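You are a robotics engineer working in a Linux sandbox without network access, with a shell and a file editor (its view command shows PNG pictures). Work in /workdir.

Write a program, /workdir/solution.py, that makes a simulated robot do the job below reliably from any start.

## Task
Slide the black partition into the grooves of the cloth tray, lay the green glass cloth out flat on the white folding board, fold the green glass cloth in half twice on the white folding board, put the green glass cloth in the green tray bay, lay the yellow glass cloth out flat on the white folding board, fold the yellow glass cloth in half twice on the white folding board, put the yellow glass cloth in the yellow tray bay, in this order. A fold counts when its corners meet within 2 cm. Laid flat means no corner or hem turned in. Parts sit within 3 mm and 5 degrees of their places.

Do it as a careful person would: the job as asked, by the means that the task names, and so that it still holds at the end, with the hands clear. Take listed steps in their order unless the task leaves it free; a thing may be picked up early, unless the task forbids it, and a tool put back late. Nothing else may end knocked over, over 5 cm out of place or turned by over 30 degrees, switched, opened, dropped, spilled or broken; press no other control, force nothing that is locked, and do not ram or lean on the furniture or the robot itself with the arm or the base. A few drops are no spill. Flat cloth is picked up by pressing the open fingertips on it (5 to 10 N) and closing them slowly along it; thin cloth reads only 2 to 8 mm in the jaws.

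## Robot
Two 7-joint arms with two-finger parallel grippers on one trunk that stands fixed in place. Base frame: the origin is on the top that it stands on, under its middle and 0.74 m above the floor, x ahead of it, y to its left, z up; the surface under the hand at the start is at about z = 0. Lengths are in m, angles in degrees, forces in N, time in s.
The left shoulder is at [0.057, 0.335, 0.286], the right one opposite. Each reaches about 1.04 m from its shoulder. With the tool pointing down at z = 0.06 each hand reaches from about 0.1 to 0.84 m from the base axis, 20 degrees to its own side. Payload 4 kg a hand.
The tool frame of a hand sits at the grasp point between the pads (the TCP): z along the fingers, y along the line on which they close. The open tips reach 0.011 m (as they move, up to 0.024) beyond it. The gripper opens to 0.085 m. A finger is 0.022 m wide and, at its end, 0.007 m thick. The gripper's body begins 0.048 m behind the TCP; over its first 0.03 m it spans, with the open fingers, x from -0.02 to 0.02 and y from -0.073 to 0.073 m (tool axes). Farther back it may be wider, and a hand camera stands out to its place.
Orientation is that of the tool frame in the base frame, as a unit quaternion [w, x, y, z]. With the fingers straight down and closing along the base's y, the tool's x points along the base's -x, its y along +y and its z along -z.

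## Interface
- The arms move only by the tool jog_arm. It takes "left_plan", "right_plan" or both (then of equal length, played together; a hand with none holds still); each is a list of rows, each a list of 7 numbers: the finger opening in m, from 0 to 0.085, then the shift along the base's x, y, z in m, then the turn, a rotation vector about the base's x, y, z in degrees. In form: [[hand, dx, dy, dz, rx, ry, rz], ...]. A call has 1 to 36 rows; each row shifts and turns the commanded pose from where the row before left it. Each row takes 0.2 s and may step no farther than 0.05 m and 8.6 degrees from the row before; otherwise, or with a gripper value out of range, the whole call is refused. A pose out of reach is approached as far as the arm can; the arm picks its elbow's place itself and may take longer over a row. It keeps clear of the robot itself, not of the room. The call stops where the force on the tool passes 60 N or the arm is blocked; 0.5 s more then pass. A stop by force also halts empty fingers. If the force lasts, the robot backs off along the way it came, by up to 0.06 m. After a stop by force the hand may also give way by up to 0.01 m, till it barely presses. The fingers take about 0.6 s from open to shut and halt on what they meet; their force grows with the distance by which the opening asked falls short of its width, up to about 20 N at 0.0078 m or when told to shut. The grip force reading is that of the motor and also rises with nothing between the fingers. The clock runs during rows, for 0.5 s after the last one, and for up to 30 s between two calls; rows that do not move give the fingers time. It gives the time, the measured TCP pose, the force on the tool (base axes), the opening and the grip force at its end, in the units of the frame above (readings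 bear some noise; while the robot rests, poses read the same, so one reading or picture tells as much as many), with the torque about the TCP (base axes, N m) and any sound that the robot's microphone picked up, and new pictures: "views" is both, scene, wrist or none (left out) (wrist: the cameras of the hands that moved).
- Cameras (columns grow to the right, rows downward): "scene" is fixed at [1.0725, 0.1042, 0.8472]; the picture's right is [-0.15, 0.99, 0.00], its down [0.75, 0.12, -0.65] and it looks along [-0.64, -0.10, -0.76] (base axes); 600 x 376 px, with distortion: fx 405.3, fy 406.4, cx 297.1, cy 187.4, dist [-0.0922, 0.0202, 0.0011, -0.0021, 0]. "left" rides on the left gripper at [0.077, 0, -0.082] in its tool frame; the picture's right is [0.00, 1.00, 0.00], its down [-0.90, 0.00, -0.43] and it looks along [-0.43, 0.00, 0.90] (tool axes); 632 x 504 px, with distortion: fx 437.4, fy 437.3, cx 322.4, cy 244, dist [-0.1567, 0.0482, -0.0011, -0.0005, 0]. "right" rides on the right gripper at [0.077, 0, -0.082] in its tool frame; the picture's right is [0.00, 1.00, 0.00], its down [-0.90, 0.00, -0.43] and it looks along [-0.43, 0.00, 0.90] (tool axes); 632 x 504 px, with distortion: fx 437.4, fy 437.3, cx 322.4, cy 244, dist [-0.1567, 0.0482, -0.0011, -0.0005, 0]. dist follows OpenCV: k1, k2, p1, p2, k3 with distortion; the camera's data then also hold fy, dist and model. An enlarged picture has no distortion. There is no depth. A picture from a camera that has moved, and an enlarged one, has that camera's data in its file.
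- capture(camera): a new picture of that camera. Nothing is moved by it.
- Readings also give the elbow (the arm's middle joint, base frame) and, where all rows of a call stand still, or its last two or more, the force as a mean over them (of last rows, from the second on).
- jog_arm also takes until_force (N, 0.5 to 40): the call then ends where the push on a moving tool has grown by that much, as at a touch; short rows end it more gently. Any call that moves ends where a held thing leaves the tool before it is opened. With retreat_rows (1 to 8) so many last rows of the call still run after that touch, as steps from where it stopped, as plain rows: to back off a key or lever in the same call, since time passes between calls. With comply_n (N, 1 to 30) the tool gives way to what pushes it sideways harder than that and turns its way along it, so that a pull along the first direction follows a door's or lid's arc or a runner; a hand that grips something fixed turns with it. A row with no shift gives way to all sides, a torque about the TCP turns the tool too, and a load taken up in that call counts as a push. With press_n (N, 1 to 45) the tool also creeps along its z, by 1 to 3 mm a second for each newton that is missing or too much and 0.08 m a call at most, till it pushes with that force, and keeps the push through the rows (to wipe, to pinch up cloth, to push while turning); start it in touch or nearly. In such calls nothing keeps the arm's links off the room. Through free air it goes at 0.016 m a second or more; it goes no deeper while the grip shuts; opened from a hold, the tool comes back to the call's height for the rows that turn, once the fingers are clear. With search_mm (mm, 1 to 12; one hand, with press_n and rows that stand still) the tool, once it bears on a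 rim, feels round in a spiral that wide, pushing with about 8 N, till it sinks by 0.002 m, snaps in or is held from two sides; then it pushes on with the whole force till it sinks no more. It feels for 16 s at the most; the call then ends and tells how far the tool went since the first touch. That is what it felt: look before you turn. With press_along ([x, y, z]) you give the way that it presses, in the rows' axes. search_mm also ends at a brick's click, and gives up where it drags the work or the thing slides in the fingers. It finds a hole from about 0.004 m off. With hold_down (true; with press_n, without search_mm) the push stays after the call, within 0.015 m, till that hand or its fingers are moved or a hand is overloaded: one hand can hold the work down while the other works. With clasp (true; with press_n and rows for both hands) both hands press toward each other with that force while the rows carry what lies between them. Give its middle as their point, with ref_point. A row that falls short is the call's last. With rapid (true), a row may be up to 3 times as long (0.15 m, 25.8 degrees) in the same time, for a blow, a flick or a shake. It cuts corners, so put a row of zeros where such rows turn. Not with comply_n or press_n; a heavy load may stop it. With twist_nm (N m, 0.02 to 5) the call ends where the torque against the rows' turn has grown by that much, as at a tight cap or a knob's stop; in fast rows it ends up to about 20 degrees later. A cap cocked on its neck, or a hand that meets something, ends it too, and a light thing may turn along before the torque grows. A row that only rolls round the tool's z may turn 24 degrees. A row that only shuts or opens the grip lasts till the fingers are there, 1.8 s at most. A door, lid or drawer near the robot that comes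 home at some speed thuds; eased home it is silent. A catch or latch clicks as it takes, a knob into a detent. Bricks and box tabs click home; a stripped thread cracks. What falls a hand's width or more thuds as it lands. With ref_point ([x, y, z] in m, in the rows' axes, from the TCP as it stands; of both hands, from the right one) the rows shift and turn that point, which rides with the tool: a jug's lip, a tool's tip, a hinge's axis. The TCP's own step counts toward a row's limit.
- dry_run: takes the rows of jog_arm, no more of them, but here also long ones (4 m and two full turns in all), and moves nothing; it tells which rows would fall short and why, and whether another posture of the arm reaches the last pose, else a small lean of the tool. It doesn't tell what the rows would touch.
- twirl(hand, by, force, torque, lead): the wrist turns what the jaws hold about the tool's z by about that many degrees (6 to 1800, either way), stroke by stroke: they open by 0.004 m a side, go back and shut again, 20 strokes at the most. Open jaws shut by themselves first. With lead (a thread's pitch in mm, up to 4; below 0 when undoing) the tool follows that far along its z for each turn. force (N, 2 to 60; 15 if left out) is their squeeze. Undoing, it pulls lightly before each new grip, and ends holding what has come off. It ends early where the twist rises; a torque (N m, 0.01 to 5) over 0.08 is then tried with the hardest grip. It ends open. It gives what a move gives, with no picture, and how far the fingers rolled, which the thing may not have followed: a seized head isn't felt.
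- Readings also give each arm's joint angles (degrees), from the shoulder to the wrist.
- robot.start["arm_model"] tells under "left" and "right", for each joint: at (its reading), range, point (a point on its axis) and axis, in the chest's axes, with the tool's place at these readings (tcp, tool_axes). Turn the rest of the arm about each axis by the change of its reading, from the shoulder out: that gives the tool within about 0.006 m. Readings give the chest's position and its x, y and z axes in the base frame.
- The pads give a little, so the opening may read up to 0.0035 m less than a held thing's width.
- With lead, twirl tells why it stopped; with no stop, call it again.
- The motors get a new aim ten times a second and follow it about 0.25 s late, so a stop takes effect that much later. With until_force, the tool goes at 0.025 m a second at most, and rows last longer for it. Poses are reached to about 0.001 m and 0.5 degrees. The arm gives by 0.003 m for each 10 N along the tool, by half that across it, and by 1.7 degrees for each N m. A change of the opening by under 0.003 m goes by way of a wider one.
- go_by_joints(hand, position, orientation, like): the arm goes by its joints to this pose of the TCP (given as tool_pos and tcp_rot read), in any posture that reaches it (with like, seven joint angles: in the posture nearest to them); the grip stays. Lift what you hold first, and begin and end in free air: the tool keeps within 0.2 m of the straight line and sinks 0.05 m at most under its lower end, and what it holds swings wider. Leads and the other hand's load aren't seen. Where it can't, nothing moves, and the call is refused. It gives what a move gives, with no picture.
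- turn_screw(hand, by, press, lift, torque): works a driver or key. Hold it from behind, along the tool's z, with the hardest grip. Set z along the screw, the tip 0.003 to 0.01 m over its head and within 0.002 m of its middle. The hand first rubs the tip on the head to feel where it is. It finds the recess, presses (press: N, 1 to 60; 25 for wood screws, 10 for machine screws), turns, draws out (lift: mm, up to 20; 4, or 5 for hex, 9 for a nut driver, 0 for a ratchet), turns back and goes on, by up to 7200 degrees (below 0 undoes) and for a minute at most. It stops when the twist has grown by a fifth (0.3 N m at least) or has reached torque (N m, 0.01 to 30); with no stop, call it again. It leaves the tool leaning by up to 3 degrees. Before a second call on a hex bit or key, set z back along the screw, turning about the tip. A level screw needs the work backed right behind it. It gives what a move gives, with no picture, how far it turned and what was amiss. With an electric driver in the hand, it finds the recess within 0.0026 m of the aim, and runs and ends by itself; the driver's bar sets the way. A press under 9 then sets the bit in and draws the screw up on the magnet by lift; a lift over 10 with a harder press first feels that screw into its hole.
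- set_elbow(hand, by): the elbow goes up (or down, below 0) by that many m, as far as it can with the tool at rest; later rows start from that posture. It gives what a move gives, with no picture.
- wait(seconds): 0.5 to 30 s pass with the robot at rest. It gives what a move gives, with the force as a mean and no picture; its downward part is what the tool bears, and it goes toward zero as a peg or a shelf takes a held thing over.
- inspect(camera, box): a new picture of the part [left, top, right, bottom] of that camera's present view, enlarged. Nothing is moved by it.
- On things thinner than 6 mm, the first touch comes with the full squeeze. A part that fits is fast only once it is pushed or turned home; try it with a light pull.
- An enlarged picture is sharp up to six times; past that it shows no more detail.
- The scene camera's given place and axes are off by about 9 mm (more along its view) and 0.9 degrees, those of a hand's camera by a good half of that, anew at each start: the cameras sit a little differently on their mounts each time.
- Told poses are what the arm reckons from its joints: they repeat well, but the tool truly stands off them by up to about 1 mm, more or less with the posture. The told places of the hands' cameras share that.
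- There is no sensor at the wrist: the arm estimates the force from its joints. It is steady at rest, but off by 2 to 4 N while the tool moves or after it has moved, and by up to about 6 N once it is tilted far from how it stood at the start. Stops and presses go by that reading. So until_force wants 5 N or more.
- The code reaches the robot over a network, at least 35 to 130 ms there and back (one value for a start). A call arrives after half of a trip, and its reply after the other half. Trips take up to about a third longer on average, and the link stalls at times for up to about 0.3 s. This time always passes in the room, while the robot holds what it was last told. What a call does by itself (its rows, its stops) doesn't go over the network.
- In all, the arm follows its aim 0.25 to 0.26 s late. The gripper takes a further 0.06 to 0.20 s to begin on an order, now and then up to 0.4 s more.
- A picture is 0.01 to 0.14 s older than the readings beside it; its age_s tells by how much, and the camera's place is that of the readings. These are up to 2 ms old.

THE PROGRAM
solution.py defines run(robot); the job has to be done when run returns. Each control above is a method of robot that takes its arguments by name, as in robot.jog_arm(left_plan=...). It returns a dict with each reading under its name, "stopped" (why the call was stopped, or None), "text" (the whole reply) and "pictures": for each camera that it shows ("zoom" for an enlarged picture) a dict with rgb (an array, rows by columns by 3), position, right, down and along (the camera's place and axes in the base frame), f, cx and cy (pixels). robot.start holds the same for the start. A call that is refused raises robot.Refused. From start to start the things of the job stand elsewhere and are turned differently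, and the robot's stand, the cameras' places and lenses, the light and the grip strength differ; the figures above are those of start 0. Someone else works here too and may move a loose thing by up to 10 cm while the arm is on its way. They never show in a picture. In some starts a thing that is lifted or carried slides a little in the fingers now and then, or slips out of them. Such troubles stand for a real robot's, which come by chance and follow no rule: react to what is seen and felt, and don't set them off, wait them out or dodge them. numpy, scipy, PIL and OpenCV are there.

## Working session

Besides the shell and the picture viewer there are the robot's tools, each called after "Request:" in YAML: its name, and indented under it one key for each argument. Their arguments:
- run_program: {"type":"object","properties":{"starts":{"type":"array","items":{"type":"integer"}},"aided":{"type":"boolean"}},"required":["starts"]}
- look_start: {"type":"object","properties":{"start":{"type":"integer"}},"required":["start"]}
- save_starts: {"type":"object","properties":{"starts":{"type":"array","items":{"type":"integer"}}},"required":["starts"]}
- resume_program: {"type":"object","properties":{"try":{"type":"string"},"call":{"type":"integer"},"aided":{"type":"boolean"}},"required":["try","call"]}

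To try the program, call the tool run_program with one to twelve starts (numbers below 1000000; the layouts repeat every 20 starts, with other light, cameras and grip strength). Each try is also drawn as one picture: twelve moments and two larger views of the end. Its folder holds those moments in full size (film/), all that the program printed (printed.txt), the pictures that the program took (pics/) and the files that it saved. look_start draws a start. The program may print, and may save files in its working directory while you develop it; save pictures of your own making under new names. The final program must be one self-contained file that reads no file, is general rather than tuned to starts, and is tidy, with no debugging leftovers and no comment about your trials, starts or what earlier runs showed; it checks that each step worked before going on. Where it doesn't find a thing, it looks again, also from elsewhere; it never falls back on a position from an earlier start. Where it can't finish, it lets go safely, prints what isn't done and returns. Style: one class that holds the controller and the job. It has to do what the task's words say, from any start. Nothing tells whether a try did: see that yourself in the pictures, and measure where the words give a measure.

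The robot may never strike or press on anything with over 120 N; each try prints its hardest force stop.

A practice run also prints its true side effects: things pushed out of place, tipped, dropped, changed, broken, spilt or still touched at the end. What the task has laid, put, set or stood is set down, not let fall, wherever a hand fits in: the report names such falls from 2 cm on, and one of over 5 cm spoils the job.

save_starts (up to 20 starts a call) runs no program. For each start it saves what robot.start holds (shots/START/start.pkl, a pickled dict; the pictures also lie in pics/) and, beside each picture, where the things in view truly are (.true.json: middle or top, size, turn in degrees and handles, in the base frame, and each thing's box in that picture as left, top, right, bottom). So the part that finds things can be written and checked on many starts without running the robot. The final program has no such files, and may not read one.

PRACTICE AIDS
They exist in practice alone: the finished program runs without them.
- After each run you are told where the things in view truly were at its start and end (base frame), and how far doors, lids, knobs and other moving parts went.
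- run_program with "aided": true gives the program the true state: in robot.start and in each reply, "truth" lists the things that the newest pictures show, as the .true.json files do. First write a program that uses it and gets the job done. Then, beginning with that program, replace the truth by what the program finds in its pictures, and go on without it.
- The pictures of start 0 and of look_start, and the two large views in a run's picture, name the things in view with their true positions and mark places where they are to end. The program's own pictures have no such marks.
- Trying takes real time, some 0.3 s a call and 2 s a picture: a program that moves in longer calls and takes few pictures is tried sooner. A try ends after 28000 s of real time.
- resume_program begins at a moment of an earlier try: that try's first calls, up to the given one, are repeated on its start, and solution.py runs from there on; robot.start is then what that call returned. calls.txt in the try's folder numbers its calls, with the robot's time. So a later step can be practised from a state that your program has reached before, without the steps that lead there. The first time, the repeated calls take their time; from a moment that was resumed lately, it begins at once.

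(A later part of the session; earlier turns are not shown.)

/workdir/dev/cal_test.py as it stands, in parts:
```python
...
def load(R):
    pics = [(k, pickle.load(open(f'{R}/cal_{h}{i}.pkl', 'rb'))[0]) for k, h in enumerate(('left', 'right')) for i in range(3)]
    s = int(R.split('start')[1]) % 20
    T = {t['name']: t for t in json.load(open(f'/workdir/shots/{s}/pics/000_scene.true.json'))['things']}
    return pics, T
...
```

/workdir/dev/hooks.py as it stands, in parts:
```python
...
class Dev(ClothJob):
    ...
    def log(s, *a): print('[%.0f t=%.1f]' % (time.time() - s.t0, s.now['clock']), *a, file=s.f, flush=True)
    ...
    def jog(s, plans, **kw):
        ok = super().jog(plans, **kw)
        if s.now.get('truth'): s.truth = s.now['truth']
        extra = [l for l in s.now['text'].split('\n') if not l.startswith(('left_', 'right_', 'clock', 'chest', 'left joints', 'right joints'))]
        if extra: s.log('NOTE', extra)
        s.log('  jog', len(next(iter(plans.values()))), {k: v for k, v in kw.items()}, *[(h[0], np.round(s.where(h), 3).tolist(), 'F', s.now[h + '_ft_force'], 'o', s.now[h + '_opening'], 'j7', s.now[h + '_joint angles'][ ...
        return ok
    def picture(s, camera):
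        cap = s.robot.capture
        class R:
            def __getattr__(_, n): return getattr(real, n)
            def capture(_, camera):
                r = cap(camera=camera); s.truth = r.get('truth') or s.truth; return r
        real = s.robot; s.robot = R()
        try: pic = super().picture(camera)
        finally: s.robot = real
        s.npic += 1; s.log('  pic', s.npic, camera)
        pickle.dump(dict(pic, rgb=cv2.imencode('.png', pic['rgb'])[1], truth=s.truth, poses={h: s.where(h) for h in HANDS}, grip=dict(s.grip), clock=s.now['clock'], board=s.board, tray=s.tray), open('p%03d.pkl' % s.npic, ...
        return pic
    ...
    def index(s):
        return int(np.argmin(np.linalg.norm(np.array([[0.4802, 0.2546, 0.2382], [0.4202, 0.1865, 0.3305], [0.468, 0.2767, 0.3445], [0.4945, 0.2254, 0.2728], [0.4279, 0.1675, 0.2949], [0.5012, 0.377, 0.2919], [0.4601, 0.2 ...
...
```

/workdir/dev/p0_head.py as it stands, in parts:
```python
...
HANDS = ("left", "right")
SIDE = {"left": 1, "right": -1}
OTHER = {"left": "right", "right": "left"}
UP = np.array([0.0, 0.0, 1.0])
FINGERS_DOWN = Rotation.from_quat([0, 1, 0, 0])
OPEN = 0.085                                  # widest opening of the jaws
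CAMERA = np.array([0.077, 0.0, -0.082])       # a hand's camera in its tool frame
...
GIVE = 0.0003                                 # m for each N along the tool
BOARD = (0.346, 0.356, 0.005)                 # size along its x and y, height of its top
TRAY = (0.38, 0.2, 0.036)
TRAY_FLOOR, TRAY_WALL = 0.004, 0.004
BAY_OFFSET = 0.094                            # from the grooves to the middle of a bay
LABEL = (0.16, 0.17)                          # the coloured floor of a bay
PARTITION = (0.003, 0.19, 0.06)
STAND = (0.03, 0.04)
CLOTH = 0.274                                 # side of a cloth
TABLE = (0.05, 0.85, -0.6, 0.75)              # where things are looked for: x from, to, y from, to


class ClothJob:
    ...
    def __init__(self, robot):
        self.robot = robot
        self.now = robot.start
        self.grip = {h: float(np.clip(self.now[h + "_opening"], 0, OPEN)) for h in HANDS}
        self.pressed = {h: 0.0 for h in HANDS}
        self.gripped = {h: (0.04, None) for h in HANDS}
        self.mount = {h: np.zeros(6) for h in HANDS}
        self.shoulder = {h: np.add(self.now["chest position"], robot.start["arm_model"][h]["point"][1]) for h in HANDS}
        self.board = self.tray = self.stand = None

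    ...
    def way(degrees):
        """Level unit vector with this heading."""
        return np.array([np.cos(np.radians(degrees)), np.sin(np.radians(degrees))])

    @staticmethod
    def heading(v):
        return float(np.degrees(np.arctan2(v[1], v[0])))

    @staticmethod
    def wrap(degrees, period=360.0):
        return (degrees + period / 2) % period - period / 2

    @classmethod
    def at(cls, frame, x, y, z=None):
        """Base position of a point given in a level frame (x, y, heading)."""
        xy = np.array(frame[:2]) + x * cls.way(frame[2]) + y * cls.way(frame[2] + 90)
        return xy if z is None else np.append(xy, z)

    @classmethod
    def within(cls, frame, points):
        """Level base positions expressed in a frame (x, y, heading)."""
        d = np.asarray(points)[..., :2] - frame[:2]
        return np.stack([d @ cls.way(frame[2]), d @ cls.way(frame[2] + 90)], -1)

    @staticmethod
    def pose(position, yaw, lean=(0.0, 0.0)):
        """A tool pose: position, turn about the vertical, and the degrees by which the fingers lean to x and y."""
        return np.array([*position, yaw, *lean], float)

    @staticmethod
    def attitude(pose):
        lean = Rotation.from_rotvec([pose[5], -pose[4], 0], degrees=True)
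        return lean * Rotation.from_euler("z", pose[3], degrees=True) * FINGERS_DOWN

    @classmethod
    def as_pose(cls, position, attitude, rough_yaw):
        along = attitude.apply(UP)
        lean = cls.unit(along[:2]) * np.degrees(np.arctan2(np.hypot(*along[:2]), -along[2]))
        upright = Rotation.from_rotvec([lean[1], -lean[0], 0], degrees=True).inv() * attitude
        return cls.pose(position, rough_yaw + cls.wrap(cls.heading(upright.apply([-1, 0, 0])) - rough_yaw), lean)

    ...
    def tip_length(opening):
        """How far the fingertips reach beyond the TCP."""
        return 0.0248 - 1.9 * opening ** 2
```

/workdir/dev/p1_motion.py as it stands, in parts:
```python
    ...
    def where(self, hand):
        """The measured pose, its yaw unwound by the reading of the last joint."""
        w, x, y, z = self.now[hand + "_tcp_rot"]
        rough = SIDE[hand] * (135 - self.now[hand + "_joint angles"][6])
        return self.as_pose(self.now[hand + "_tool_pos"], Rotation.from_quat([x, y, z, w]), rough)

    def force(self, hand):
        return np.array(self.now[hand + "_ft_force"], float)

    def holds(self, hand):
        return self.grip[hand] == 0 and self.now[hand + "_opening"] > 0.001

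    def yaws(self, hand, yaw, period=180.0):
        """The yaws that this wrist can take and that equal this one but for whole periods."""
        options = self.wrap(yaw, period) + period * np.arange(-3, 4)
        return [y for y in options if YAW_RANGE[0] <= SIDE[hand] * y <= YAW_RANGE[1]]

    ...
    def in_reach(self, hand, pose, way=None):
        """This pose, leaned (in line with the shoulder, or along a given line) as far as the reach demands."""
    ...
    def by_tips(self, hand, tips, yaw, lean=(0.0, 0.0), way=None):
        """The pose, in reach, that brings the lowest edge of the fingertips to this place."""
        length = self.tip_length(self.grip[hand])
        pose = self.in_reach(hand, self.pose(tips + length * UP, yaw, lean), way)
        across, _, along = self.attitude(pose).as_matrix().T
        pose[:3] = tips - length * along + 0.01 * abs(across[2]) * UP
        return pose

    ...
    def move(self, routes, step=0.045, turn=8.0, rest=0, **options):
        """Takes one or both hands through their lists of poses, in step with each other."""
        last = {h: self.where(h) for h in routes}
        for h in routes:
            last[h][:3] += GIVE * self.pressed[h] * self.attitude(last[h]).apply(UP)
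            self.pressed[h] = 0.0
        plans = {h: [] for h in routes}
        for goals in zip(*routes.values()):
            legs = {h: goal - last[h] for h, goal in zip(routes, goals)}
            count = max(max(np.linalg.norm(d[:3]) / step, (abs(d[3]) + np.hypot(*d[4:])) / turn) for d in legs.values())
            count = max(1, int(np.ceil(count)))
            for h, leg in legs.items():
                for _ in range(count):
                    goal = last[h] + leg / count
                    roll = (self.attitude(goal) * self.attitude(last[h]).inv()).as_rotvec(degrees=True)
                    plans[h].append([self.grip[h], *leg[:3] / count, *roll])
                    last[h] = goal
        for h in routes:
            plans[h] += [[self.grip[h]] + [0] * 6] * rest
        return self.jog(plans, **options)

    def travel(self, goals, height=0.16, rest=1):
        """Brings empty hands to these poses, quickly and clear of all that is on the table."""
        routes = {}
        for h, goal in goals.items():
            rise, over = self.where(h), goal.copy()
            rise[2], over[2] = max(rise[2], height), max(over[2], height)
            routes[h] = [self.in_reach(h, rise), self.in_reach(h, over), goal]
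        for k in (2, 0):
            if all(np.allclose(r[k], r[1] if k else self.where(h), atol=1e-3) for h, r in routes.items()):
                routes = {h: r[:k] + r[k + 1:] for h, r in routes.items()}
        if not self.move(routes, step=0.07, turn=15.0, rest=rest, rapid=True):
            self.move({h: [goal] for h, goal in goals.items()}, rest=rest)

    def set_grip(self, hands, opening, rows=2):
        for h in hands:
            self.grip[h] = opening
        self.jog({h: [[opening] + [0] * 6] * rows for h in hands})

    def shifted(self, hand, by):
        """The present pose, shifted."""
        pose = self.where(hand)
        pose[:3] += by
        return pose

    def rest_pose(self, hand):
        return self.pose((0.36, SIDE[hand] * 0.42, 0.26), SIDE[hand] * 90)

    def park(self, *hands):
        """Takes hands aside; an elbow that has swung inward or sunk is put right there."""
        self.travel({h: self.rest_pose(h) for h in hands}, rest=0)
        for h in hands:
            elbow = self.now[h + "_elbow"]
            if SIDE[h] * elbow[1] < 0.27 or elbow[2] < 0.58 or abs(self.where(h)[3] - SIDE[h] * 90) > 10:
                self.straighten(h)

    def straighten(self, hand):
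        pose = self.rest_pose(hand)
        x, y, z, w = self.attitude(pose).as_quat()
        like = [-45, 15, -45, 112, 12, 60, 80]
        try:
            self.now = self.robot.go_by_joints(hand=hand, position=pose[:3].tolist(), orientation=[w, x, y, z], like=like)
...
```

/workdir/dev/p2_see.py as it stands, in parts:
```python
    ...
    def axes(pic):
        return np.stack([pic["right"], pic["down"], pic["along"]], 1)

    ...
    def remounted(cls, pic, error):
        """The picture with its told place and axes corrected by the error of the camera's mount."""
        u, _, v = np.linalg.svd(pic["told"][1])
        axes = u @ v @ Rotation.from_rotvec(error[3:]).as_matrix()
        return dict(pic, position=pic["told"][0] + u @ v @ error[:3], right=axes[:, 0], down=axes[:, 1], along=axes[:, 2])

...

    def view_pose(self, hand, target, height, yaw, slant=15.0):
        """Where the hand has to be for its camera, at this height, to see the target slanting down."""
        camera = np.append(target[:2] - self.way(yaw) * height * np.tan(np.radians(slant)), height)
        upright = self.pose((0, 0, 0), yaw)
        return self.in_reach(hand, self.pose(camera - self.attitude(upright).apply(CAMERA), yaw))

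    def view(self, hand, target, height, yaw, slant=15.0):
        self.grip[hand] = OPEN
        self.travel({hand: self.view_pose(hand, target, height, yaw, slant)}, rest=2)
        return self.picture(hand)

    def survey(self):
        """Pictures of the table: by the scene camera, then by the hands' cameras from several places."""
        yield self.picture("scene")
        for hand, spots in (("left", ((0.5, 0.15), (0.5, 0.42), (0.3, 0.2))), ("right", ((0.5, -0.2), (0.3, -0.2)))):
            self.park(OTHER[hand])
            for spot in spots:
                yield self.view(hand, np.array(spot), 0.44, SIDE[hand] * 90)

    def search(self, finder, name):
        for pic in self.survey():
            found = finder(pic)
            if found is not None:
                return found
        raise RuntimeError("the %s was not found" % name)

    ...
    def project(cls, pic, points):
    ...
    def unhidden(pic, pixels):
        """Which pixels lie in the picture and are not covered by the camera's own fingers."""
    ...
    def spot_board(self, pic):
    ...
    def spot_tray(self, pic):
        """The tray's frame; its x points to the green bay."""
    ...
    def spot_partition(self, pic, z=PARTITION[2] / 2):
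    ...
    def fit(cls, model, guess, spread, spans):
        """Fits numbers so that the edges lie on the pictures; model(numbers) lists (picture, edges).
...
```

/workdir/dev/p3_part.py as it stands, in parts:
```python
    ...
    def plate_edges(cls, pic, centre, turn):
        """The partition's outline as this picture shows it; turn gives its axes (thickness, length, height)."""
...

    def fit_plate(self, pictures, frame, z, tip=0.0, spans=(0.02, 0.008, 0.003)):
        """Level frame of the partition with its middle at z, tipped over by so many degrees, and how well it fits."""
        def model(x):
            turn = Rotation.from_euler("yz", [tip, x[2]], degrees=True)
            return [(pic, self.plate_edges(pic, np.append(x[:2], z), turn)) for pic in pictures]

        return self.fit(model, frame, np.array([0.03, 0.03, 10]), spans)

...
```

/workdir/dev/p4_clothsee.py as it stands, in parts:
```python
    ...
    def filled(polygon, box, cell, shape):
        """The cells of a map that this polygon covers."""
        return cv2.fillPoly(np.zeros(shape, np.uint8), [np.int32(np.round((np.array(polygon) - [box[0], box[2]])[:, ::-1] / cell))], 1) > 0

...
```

```bash
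cd /workdir/dev; mkdir -p old033; cp p[0-9]_*.py hooks.py old033/; python3 - <<'E'
import re
def sub(f, a, b, n=1):
    s = open(f).read(); assert s.count(a) >= 1, (f, a); open(f, 'w').write(s.replace(a, b) if n == 0 else s.replace(a, b, n))
f = 'p0_head.py'
sub(f, '''CLOTH = 0.274                                 # side of a cloth
''', '''CLOTH = 0.274                                 # side of a cloth
BITE = 0.052                                  # opening from which cloth is pinched up
''')
sub(f, '''        self.gripped = {h: (0.04, None) for h in HANDS}
        self.mount = {h: np.zeros(6) for h in HANDS}
''', '''        self.load = {h: None for h in HANDS}
        self.mount = {camera: np.zeros(6) for camera in (*HANDS, "scene")}
''')
sub(f, "self.board = self.tray = self.stand = None", "self.board = self.tray = self.stand = self.edge = None")

f = 'p1_motion.py'
sub(f, '''self.now[hand + "_opening"] > 0.001
''', '''self.now[hand + "_opening"] > 0.0014

    def is_at(self, hand, pose):
        now = self.where(hand)
        return np.linalg.norm(now[:3] - pose[:3]) < 0.008 and (self.attitude(now) * self.attitude(pose).inv()).magnitude() < 0.08
''')
sub(f, '''in step with each other."""''', '''in step with each other; tells whether they got there."""''')
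sub(f, '''        return self.jog(plans, **options)
''', '''        return self.jog(plans, **options) and all(self.is_at(h, route[-1]) for h, route in routes.items())
''')
s = open(f).read(); i = s.index('    def travel(')
open(f, 'w').write(s[:i] + '''    def travel(self, goals, height=0.16, rest=1):
        """Brings empty hands to these poses, clear of all that is on the table; an idle hand goes aside meanwhile."""
        idle = [h for h in HANDS if h not in goals and not self.load[h]]
        goals = {**{h: self.rest_pose(h) for h in idle if not self.is_at(h, self.rest_pose(h))}, **goals}
        routes = {}
        for h, goal in goals.items():
            rise, over = self.where(h), goal.copy()
            rise[2], over[2] = max(rise[2], height), max(over[2], height)
            routes[h] = [self.in_reach(h, rise), self.in_reach(h, over), goal]
        for k in (2, 0):
            if all(np.allclose(r[k], r[1] if k else self.where(h), atol=1e-3) for h, r in routes.items()):
                routes = {h: r[:k] + r[k + 1:] for h, r in routes.items()}
        arrived = (not routes or self.move(routes, step=0.07, turn=15.0, rest=rest, rapid=True)
                   or self.move({h: [goal] for h, goal in goals.items()}, rest=rest))
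        for h in idle:
            self.straighten(h)
        return arrived

    def park(self):
        self.travel({}, rest=0)

    def rest_pose(self, hand):
        return self.pose((0.36, SIDE[hand] * 0.42, 0.26), SIDE[hand] * 90)

    def straighten(self, hand):
        """Puts a resting arm right if its elbow has swung inward or sunk."""
        pose, elbow = self.rest_pose(hand), self.now[hand + "_elbow"]
        if SIDE[hand] * elbow[1] > 0.27 and elbow[2] > 0.58 and self.is_at(hand, pose):
            return
        x, y, z, w = self.attitude(pose).as_quat()
        like = [-45, 15, -45, 112, 12, 60, 80]
        try:
            self.now = self.robot.go_by_joints(hand=hand, position=pose[:3].tolist(), orientation=[w, x, y, z], like=like)
        except self.robot.Refused:
            self.now = self.robot.set_elbow(hand=hand, by=0.2)

    def set_grip(self, hands, opening, rows=2):
        for h in hands:
            self.grip[h] = opening
        self.jog({h: [[opening] + [0] * 6] * rows for h in hands})

    def lift(self, hands, by, step=0.025, **options):
        return self.move({h: [self.where(h) + [0, 0, by, 0, 0, 0]] for h in hands}, step=step, **options)

    def let_go(self, hands, opening):
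        self.set_grip(hands, opening)
        self.load.update({h: None for h in hands})
        self.lift(hands, 0.07)

''')

f = 'p2_see.py'
s = open(f).read(); i, j = s.index('    def picture('), s.index('    def view_pose(')
s = s[:i] + '''    def calibrated(self, pic, camera):
        pic = {"fy": pic["f"], "dist": np.zeros(5), **pic, "camera": camera, "told": (pic["position"], self.axes(pic)),
               "opening": self.now.get(camera + "_opening")}
        return self.remounted(pic, self.mount[camera])

    def picture(self, camera):
        return self.calibrated(self.robot.capture(camera=camera)["pictures"][camera], camera)

    def close_up(self, frame, size):
        """An enlarged picture, by the scene camera, of a level rectangle."""
        whole = self.calibrated(self.robot.start["pictures"]["scene"], "scene")
        pixels = np.clip(self.project(whole, self.rectangle(frame, size, 0.0)), 0, whole["rgb"].shape[1::-1])
        box = [int(v) for v in (*pixels.min(0), *pixels.max(0))]
        return self.calibrated(self.robot.inspect(camera="scene", box=box)["pictures"]["zoom"], "scene")

''' + s[j:]
s = s.replace('''            self.park(OTHER[hand])
            for spot in spots:''', '''            for spot in spots:''').replace('''        yield self.picture("scene")
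''', '''        self.park()
        yield self.picture("scene")
''')
i = s.index('    @classmethod\n    def level_edges'); j = s.index('    @classmethod\n    def edge_rays')
s = s[:i] + '''    @classmethod
    def outer_edges(cls, pic, frame, size, kind):
        """The outline of a box on the table; each edge is (one end, other end, way out, kind of contrast)."""
        edges = []
        for k in range(4):
            out = np.append(cls.way(frame[2] + 90 * k), 0)
            top, foot = cls.rectangle(frame, size, size[2]), cls.rectangle(frame, size, 0.0)
            corners = foot if size[2] > 0.01 and (pic["position"] - top[k]) @ out > 0 else top
            edges.append((corners[k], corners[(k + 1) % 4], out, kind))
        return edges

    @classmethod
    def label_edges(cls, pic, tray, size=LABEL):
        return [edge for side in (1, -1) for edge in
                cls.outer_edges(pic, (*cls.at(tray, side * BAY_OFFSET, 0), tray[2]), (*size, TRAY_FLOOR), "label")]

''' + s[j:]
i = s.index('    @classmethod\n    def tray_edges')
s = s[:i] + '''    def fit_tray(self, pic, guess):
        """The tray's frame, if the picture shows it near this guess."""
        frame, share = self.fit(lambda x: [(pic, self.label_edges(pic, x) + self.outer_edges(pic, x, TRAY, "white"))],
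                                guess, np.array([0.05, 0.05, 10]), (0.012, 0.005, 0.002))
        return frame if share > 0.35 else None

    def follow_tray(self):
        """Checks with the scene camera that the tray is where it was measured, and finds it anew if it is not."""
        frame = self.fit_tray(self.close_up(self.tray, (0.5, 0.3)), self.tray)
        if frame is None:
            guess = self.spot_tray(self.picture("scene"))
            guess = self.search(self.spot_tray, "cloth tray") if guess is None else guess
            frame = self.fit_tray(self.close_up(guess, (0.5, 0.3)), guess)
            frame = guess if frame is None else frame
        if np.linalg.norm(frame[:2] - self.tray[:2]) > 0.004 or abs(frame[2] - self.tray[2]) > 1.5:
            self.tray = frame

    def table_edge(self, pic):
        """The board's x at which the table ends; None where the picture shows no end within reach."""
        xs = np.arange(BOARD[0] / 2 + 0.006, BOARD[0] / 2 + 0.12, 0.001)
        pixels = self.project(pic, [[self.at(self.board, x, y, 0.0) for x in xs] for y in np.linspace(-0.14, 0.14, 29)])
        strip = np.log(cv2.remap(pic["rgb"], pixels, None, cv2.INTER_LINEAR) + 8.0)
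        hue = np.ma.median(np.ma.array(strip[..., 2] - strip[..., 0], mask=~self.unhidden(pic, pixels)), axis=0)
        change = np.ma.filled(np.abs(hue[6:] - hue[:-6]), 0)
        return xs[change.argmax() + 3] if change.max() > 0.2 else None

    def calibrate(self):
        """Finds the board, the tray and the table's far edge, and from several views the errors of the camera mounts."""
        board, tray = self.search(self.spot_board, "folding board"), self.search(self.spot_tray, "cloth tray")
        of_board = [self.view(hand, self.at(board, x, SIDE[hand] * y), height, SIDE[hand] * yaw) for hand in ("right", "left")
                    for x, y, height, yaw in ((-0.02, 0.1, 0.4, 90), (-0.04, -0.02, 0.36, 10), (-0.07, 0.16, 0.27, 10),
                                              (-0.12, 0.13, 0.26, 180), (-0.12, -0.05, 0.3, 180))]
        of_tray = [self.view("left", self.at(tray, x, y), height, yaw, 13)
                   for x, y, height, yaw in ((0.06, 0.04, 0.3, 180), (-0.04, -0.04, 0.3, 180), (0, 0.02, 0.4, 90))]

        def by_hands(x):
            seen = [self.remounted(p, x[:6] if p["camera"] == "left" else x[6:12]) for p in of_board + of_tray]
            return ([(p, self.outer_edges(p, x[12:15], (*x[18:20], BOARD[2]), "white")) for p in seen[:len(of_board)]]
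                    + [(p, self.label_edges(p, x[15:18], x[20:22])) for p in seen[len(of_board):]])

        def by_scene(x):
            p = self.remounted(overview, x)
            return [(p, self.outer_edges(p, self.board, BOARD, "white") + self.label_edges(p, self.tray)
                     + self.outer_edges(p, self.tray, TRAY, "white"))]

        guess = [*np.zeros(12), *self.refine(board, of_board[:1], self.spot_board),
                 *self.refine(tray, of_tray[-1:], self.spot_tray), *BOARD[:2], *LABEL]
        spread = np.array(([0.004] * 3 + [0.008] * 3) * 2 + [0.05, 0.05, 10] * 2 + [0.003] * 4)
        x, share = self.fit(by_hands, guess, spread, (0.02, 0.01, 0.004, 0.002))
        if share < 0.5:
            return False
        self.mount["left"], self.mount["right"], self.board, self.tray = x[:6], x[6:12], x[12:15], x[15:18]
        self.edge = self.table_edge(self.remounted(of_board[0], self.mount["right"]))
        self.park()
        overview = self.close_up((*(self.board[:2] * 0.62 + self.tray[:2] * 0.38), self.board[2]), (0.46, 0.7))
        spotted = self.spot_board(self.remounted(overview, np.zeros(6)))
        shift = np.zeros(2) if spotted is None else self.board[:2] - spotted[:2]
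        guess = np.append(np.append(shift, 0) @ overview["told"][1], np.zeros(3))
        self.mount["scene"], share = self.fit(by_scene, guess, np.full(6, 0.02), (0.012, 0.006, 0.003))
        return share > 0.35

    @staticmethod
    def refine(frame, pictures, finder):
        return next((found for found in map(finder, pictures) if found is not None), frame)

'''
open(f, 'w').write(s)

sub('p0_head.py', '''    @classmethod
    def within(''', '''    @classmethod
    def rectangle(cls, frame, size, z=None):
        """The corners, counterclockwise, of a level rectangle round a frame."""
        return np.array([cls.at(frame, sx * size[0] / 2, sy * size[1] / 2, z) for sx, sy in ((1, -1), (1, 1), (-1, 1), (-1, -1))])

    @classmethod
    def within(''')

f = 'p3_part.py'
s = open(f).read(); i = s.index('    def fit_plate(')
open(f, 'w').write(s[:i] + '''    def fit_plate(self, pictures, frame, z, standing):
        """The partition near this frame and height: its frame, how far it is tilted from lying flat, and how well it fits."""
        def model(x):
            turn = Rotation.from_euler("yxz", [x[4], x[5], x[2]], degrees=True)
            return [(pic, self.plate_edges(pic, x[[0, 1, 3]], turn)) for pic in pictures]

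        spread = np.array([0.03, 0.03, 10, *((1e-5, 1e-3, 1e-3) if standing else (0.01, 20, 5))])
        x, share = self.fit(model, [*frame, z, 0 if standing else 90, 0], spread, (0.02, 0.008, 0.003))
        return SimpleNamespace(frame=x[:3], tilt=np.hypot(x[4] - 90, x[5]), standing=standing, share=share)

    def face_views(self, frame):
        """Two pictures of the partition's face."""
        yaw = min(self.yaws("left", frame[2]), key=lambda y: abs(y - 170))
        return [self.view("left", self.at(frame, 0, y), 0.26, yaw, slant) for y, slant in ((0.03, 28), (-0.03, 20))]

    def find_partition(self):
        """The partition, standing or lying."""
        def measure(pic):
            guess = self.spot_partition(pic)
            if guess is None:
                return None
            views, plates = self.face_views(guess), []
            for z, standing in ((PARTITION[2] / 2, True), (0.008, False)):
                plates.append(self.fit_plate(views, self.refine(guess, views, lambda p: self.spot_partition(p, z)), z, standing))
            best = max(plates, key=lambda plate: plate.share + 0.1 * plate.standing)
            return best if best.share > 0.5 else None

        beside_board = self.at(self.board, -BOARD[0] / 2 + (0.06 if self.stand is not None else -0.04), 0)
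        return measure(self.view("left", beside_board, 0.36, 180, 20)) or self.search(measure, "partition")

    def still_stands(self, pic, frame):
        """Whether the picture shows the partition's top edge where it was measured."""
        across = np.linspace(-0.004, 0.004, 17)
        strip = [[self.at(frame, x, y, PARTITION[2]) for x in across] for y in np.linspace(-0.05, 0.05, 60)]
        profile = np.median(cv2.remap(pic["rgb"].astype(np.float32), self.project(pic, strip), None, cv2.INTER_LINEAR), axis=0)
        return np.abs(profile[3:] - profile[:-3]).sum(1).max() > 14

    def close_on_plate(self, centre):
        """Shuts the left hand on the partition's top edge and notes how it sits in the tool frame."""
        self.set_grip(["left"], 0.0, 4)
        tool = self.where("left")
        self.load["left"] = SimpleNamespace(cloth=False, centre=self.attitude(tool).inv().apply(centre - tool[:3]) * [1, 0, 1],
                                            turn=FINGERS_DOWN.inv() * Rotation.from_euler("z", -90, degrees=True))
        return self.holds("left")

    def take_standing(self, frame):
        """Draws the standing partition up out of its stand."""
        yaw = min(self.yaws("left", frame[2] + 90), key=lambda y: abs(y - 90))
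        self.grip["left"] = 0.05
        return (self.travel({"left": self.pose(self.at(frame, 0.03, 0, 0.12), yaw)}, rest=2)
                and self.still_stands(self.picture("left"), frame)
                and self.move({"left": [self.pose(self.at(frame, 0, 0, 0.092), yaw)]}, rest=1)
                and self.move({"left": [self.pose(self.at(frame, 0, 0, 0.053), yaw)]}, until_force=8)
                and self.close_on_plate(self.at(frame, 0, 0, PARTITION[2] / 2))
                and self.lift(["left"], 0.032, step=0.012))

    def take_lying(self, plate):
        """Picks the lying partition up by its long edges and hands it to the left hand; a tilted one is first laid flat."""
        yaw = min(self.yaws("right", plate.frame[2] + 90), key=lambda y: abs(y + 90))
        self.grip["right"] = 0.074
        if not self.travel({"right": self.by_tips("right", np.append(plate.frame[:2] - 0.06 * self.way(yaw), 0.04), yaw)}):
            return False
        self.lift(["right"], -0.045, step=0.005, until_force=6)
        self.lift(["right"], 0.0035 - GIVE * min(self.force("right")[2], 0))
        self.set_grip(["right"], 0.0, 3)
        self.load["right"] = SimpleNamespace(cloth=False)
        if not (0.04 < self.now["right_opening"] < 0.064 and self.lift(["right"], 0.025, step=0.012)):
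            return False
        if plate.tilt > 8 or self.now["right_opening"] < 0.055:
            self.move({"right": [self.pose(self.at(self.board, 0, 0.06, self.where("right")[2]), self.board[2] - 90)]}, step=0.03)
            return False
        centre, sideways = self.at(self.board, 0, 0, 0.065), self.way(self.board[2] + 90)
        giving, taking = self.pose(centre, self.board[2], 45 * sideways), self.pose(centre, self.board[2] + 180, -45 * sideways)
        giving[:3] -= self.attitude(giving).apply([-0.06, 0, self.tip_length(PARTITION[2]) - PARTITION[0] / 2])
        self.grip["left"] = 0.04
        if not (self.move({"right": [giving]}, step=0.03) and self.travel({"left": self.backed(taking, 0.075)})
                and self.holds("right") and self.move({"left": [self.backed(taking, 0.023)]}, until_force=10)
                and self.close_on_plate(centre)):
            return False
        self.set_grip(["right"], OPEN)
        self.load["right"] = None
        self.move({"right": [self.backed(giving, 0.06)]}, step=0.02)
        self.park()
        return self.move({"left": [self.pose(centre + 0.025 * UP, self.board[2] + 180)]}, step=0.02)

    def backed(self, pose, by):
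        """This pose, drawn back along the fingers."""
        return pose - np.append(by * self.attitude(pose).apply(UP), np.zeros(3))

    def check_hold(self):
        """Shows the held partition to the right camera and notes how it sits in the fingers now."""
        hold = self.load["left"]
        if not self.move({"left": [self.pose(self.at(self.board, 0.0, 0.03, 0.095), self.board[2] + 90)]}, step=0.035):
            return False
        tool, attitude = self.where("left"), self.attitude(self.where("left"))
        centre, turn = tool[:3] + attitude.apply(hold.centre), attitude * hold.turn
        self.grip["right"] = OPEN
        watch = self.pose((0, 0, 0), self.board[2] - 5, 28 * self.way(self.board[2]))
        watch[:3] = self.at(self.board, -0.26, 0.0, 0.25) - self.attitude(watch).apply(CAMERA)
        self.travel({"right": watch}, rest=2)
        pic = self.picture("right")
        self.park()

        def slid(x):
            along, up = turn.apply([0, 1, 0]), attitude.apply(-UP)
            return centre + x[0] * along + x[1] * up, turn * Rotation.from_euler("x", x[2], degrees=True)

        x, share = self.fit(lambda x: [(pic, self.plate_edges(pic, *slid(x)))], np.zeros(3),
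                            np.array([0.02, 0.02, 15]), (0.02, 0.008, 0.003))
        if share > 0.4 and (np.hypot(*x[:2]) > 0.002 or abs(x[2]) > 1):
            hold.centre, hold.turn = attitude.inv().apply(slid(x)[0] - tool[:3]), attitude.inv() * slid(x)[1]
        return self.holds("left")

    def over_grooves(self, bottom, shift=0.0):
        """The pose of the left hand that holds the partition in line with the grooves, its lower edge at this height."""
        frame, hold = np.array([*self.tray[:2], self.wrap(self.tray[2], 180)]), self.load["left"]
        attitude = Rotation.from_euler("z", frame[2], degrees=True) * hold.turn.inv()
        return self.as_pose(self.at(frame, 0, shift, bottom + PARTITION[2] / 2) - attitude.apply(hold.centre), attitude, 90)

    def slide_in(self, shift):
        """Lowers the held partition into the grooves; tells whether it went home."""
        self.follow_tray()
        self.lift(["left"], 0.02)
        if not self.move({"left": [self.over_grooves(TRAY[2] + 0.015)]}, step=0.035, rest=2):
            return False
        tray = self.fit_tray(self.picture("left"), self.tray)
        if tray is None:
            return False
        if np.linalg.norm(tray[:2] - self.tray[:2]) > 0.0015 or abs(tray[2] - self.tray[2]) > 0.6:
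            self.tray = tray
        self.move({"left": [self.over_grooves(TRAY[2] + 0.004, shift)]}, step=0.02, rest=1)
        self.move({"left": [self.over_grooves(TRAY_FLOOR - 0.003, shift)]}, step=0.005, until_force=10)
        short = self.where("left")[2] - self.over_grooves(TRAY_FLOOR)[2]
        if short > 0.008 and self.holds("left"):
            self.lift(["left"], TRAY[2] + 0.02 - short, step=0.015)
        return short <= 0.008

    def sits_in_grooves(self):
        """Whether the partition is seen standing in its place on the tray's floor."""
        frame = np.array([*self.tray[:2], self.wrap(self.tray[2], 180)])
        plate = self.fit_plate(self.face_views(frame), frame, TRAY_FLOOR + PARTITION[2] / 2, True)
        return plate.share > 0.3 and np.linalg.norm(plate.frame[:2] - frame[:2]) < 0.004

    def fit_partition(self):
        plate = self.find_partition()
        if self.stand is None:
            self.stand = plate.frame
        if not (self.take_standing(plate.frame) if plate.standing else self.take_lying(plate)):
            return False
        for shift in (0.0, 0.0015, -0.0015, 0.0):
            if not self.check_hold():
                return False
            if self.slide_in(shift):
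                self.let_go(["left"], 0.03)
                return self.sits_in_grooves()
        return False

''')
E
```

```text
(no output)
```

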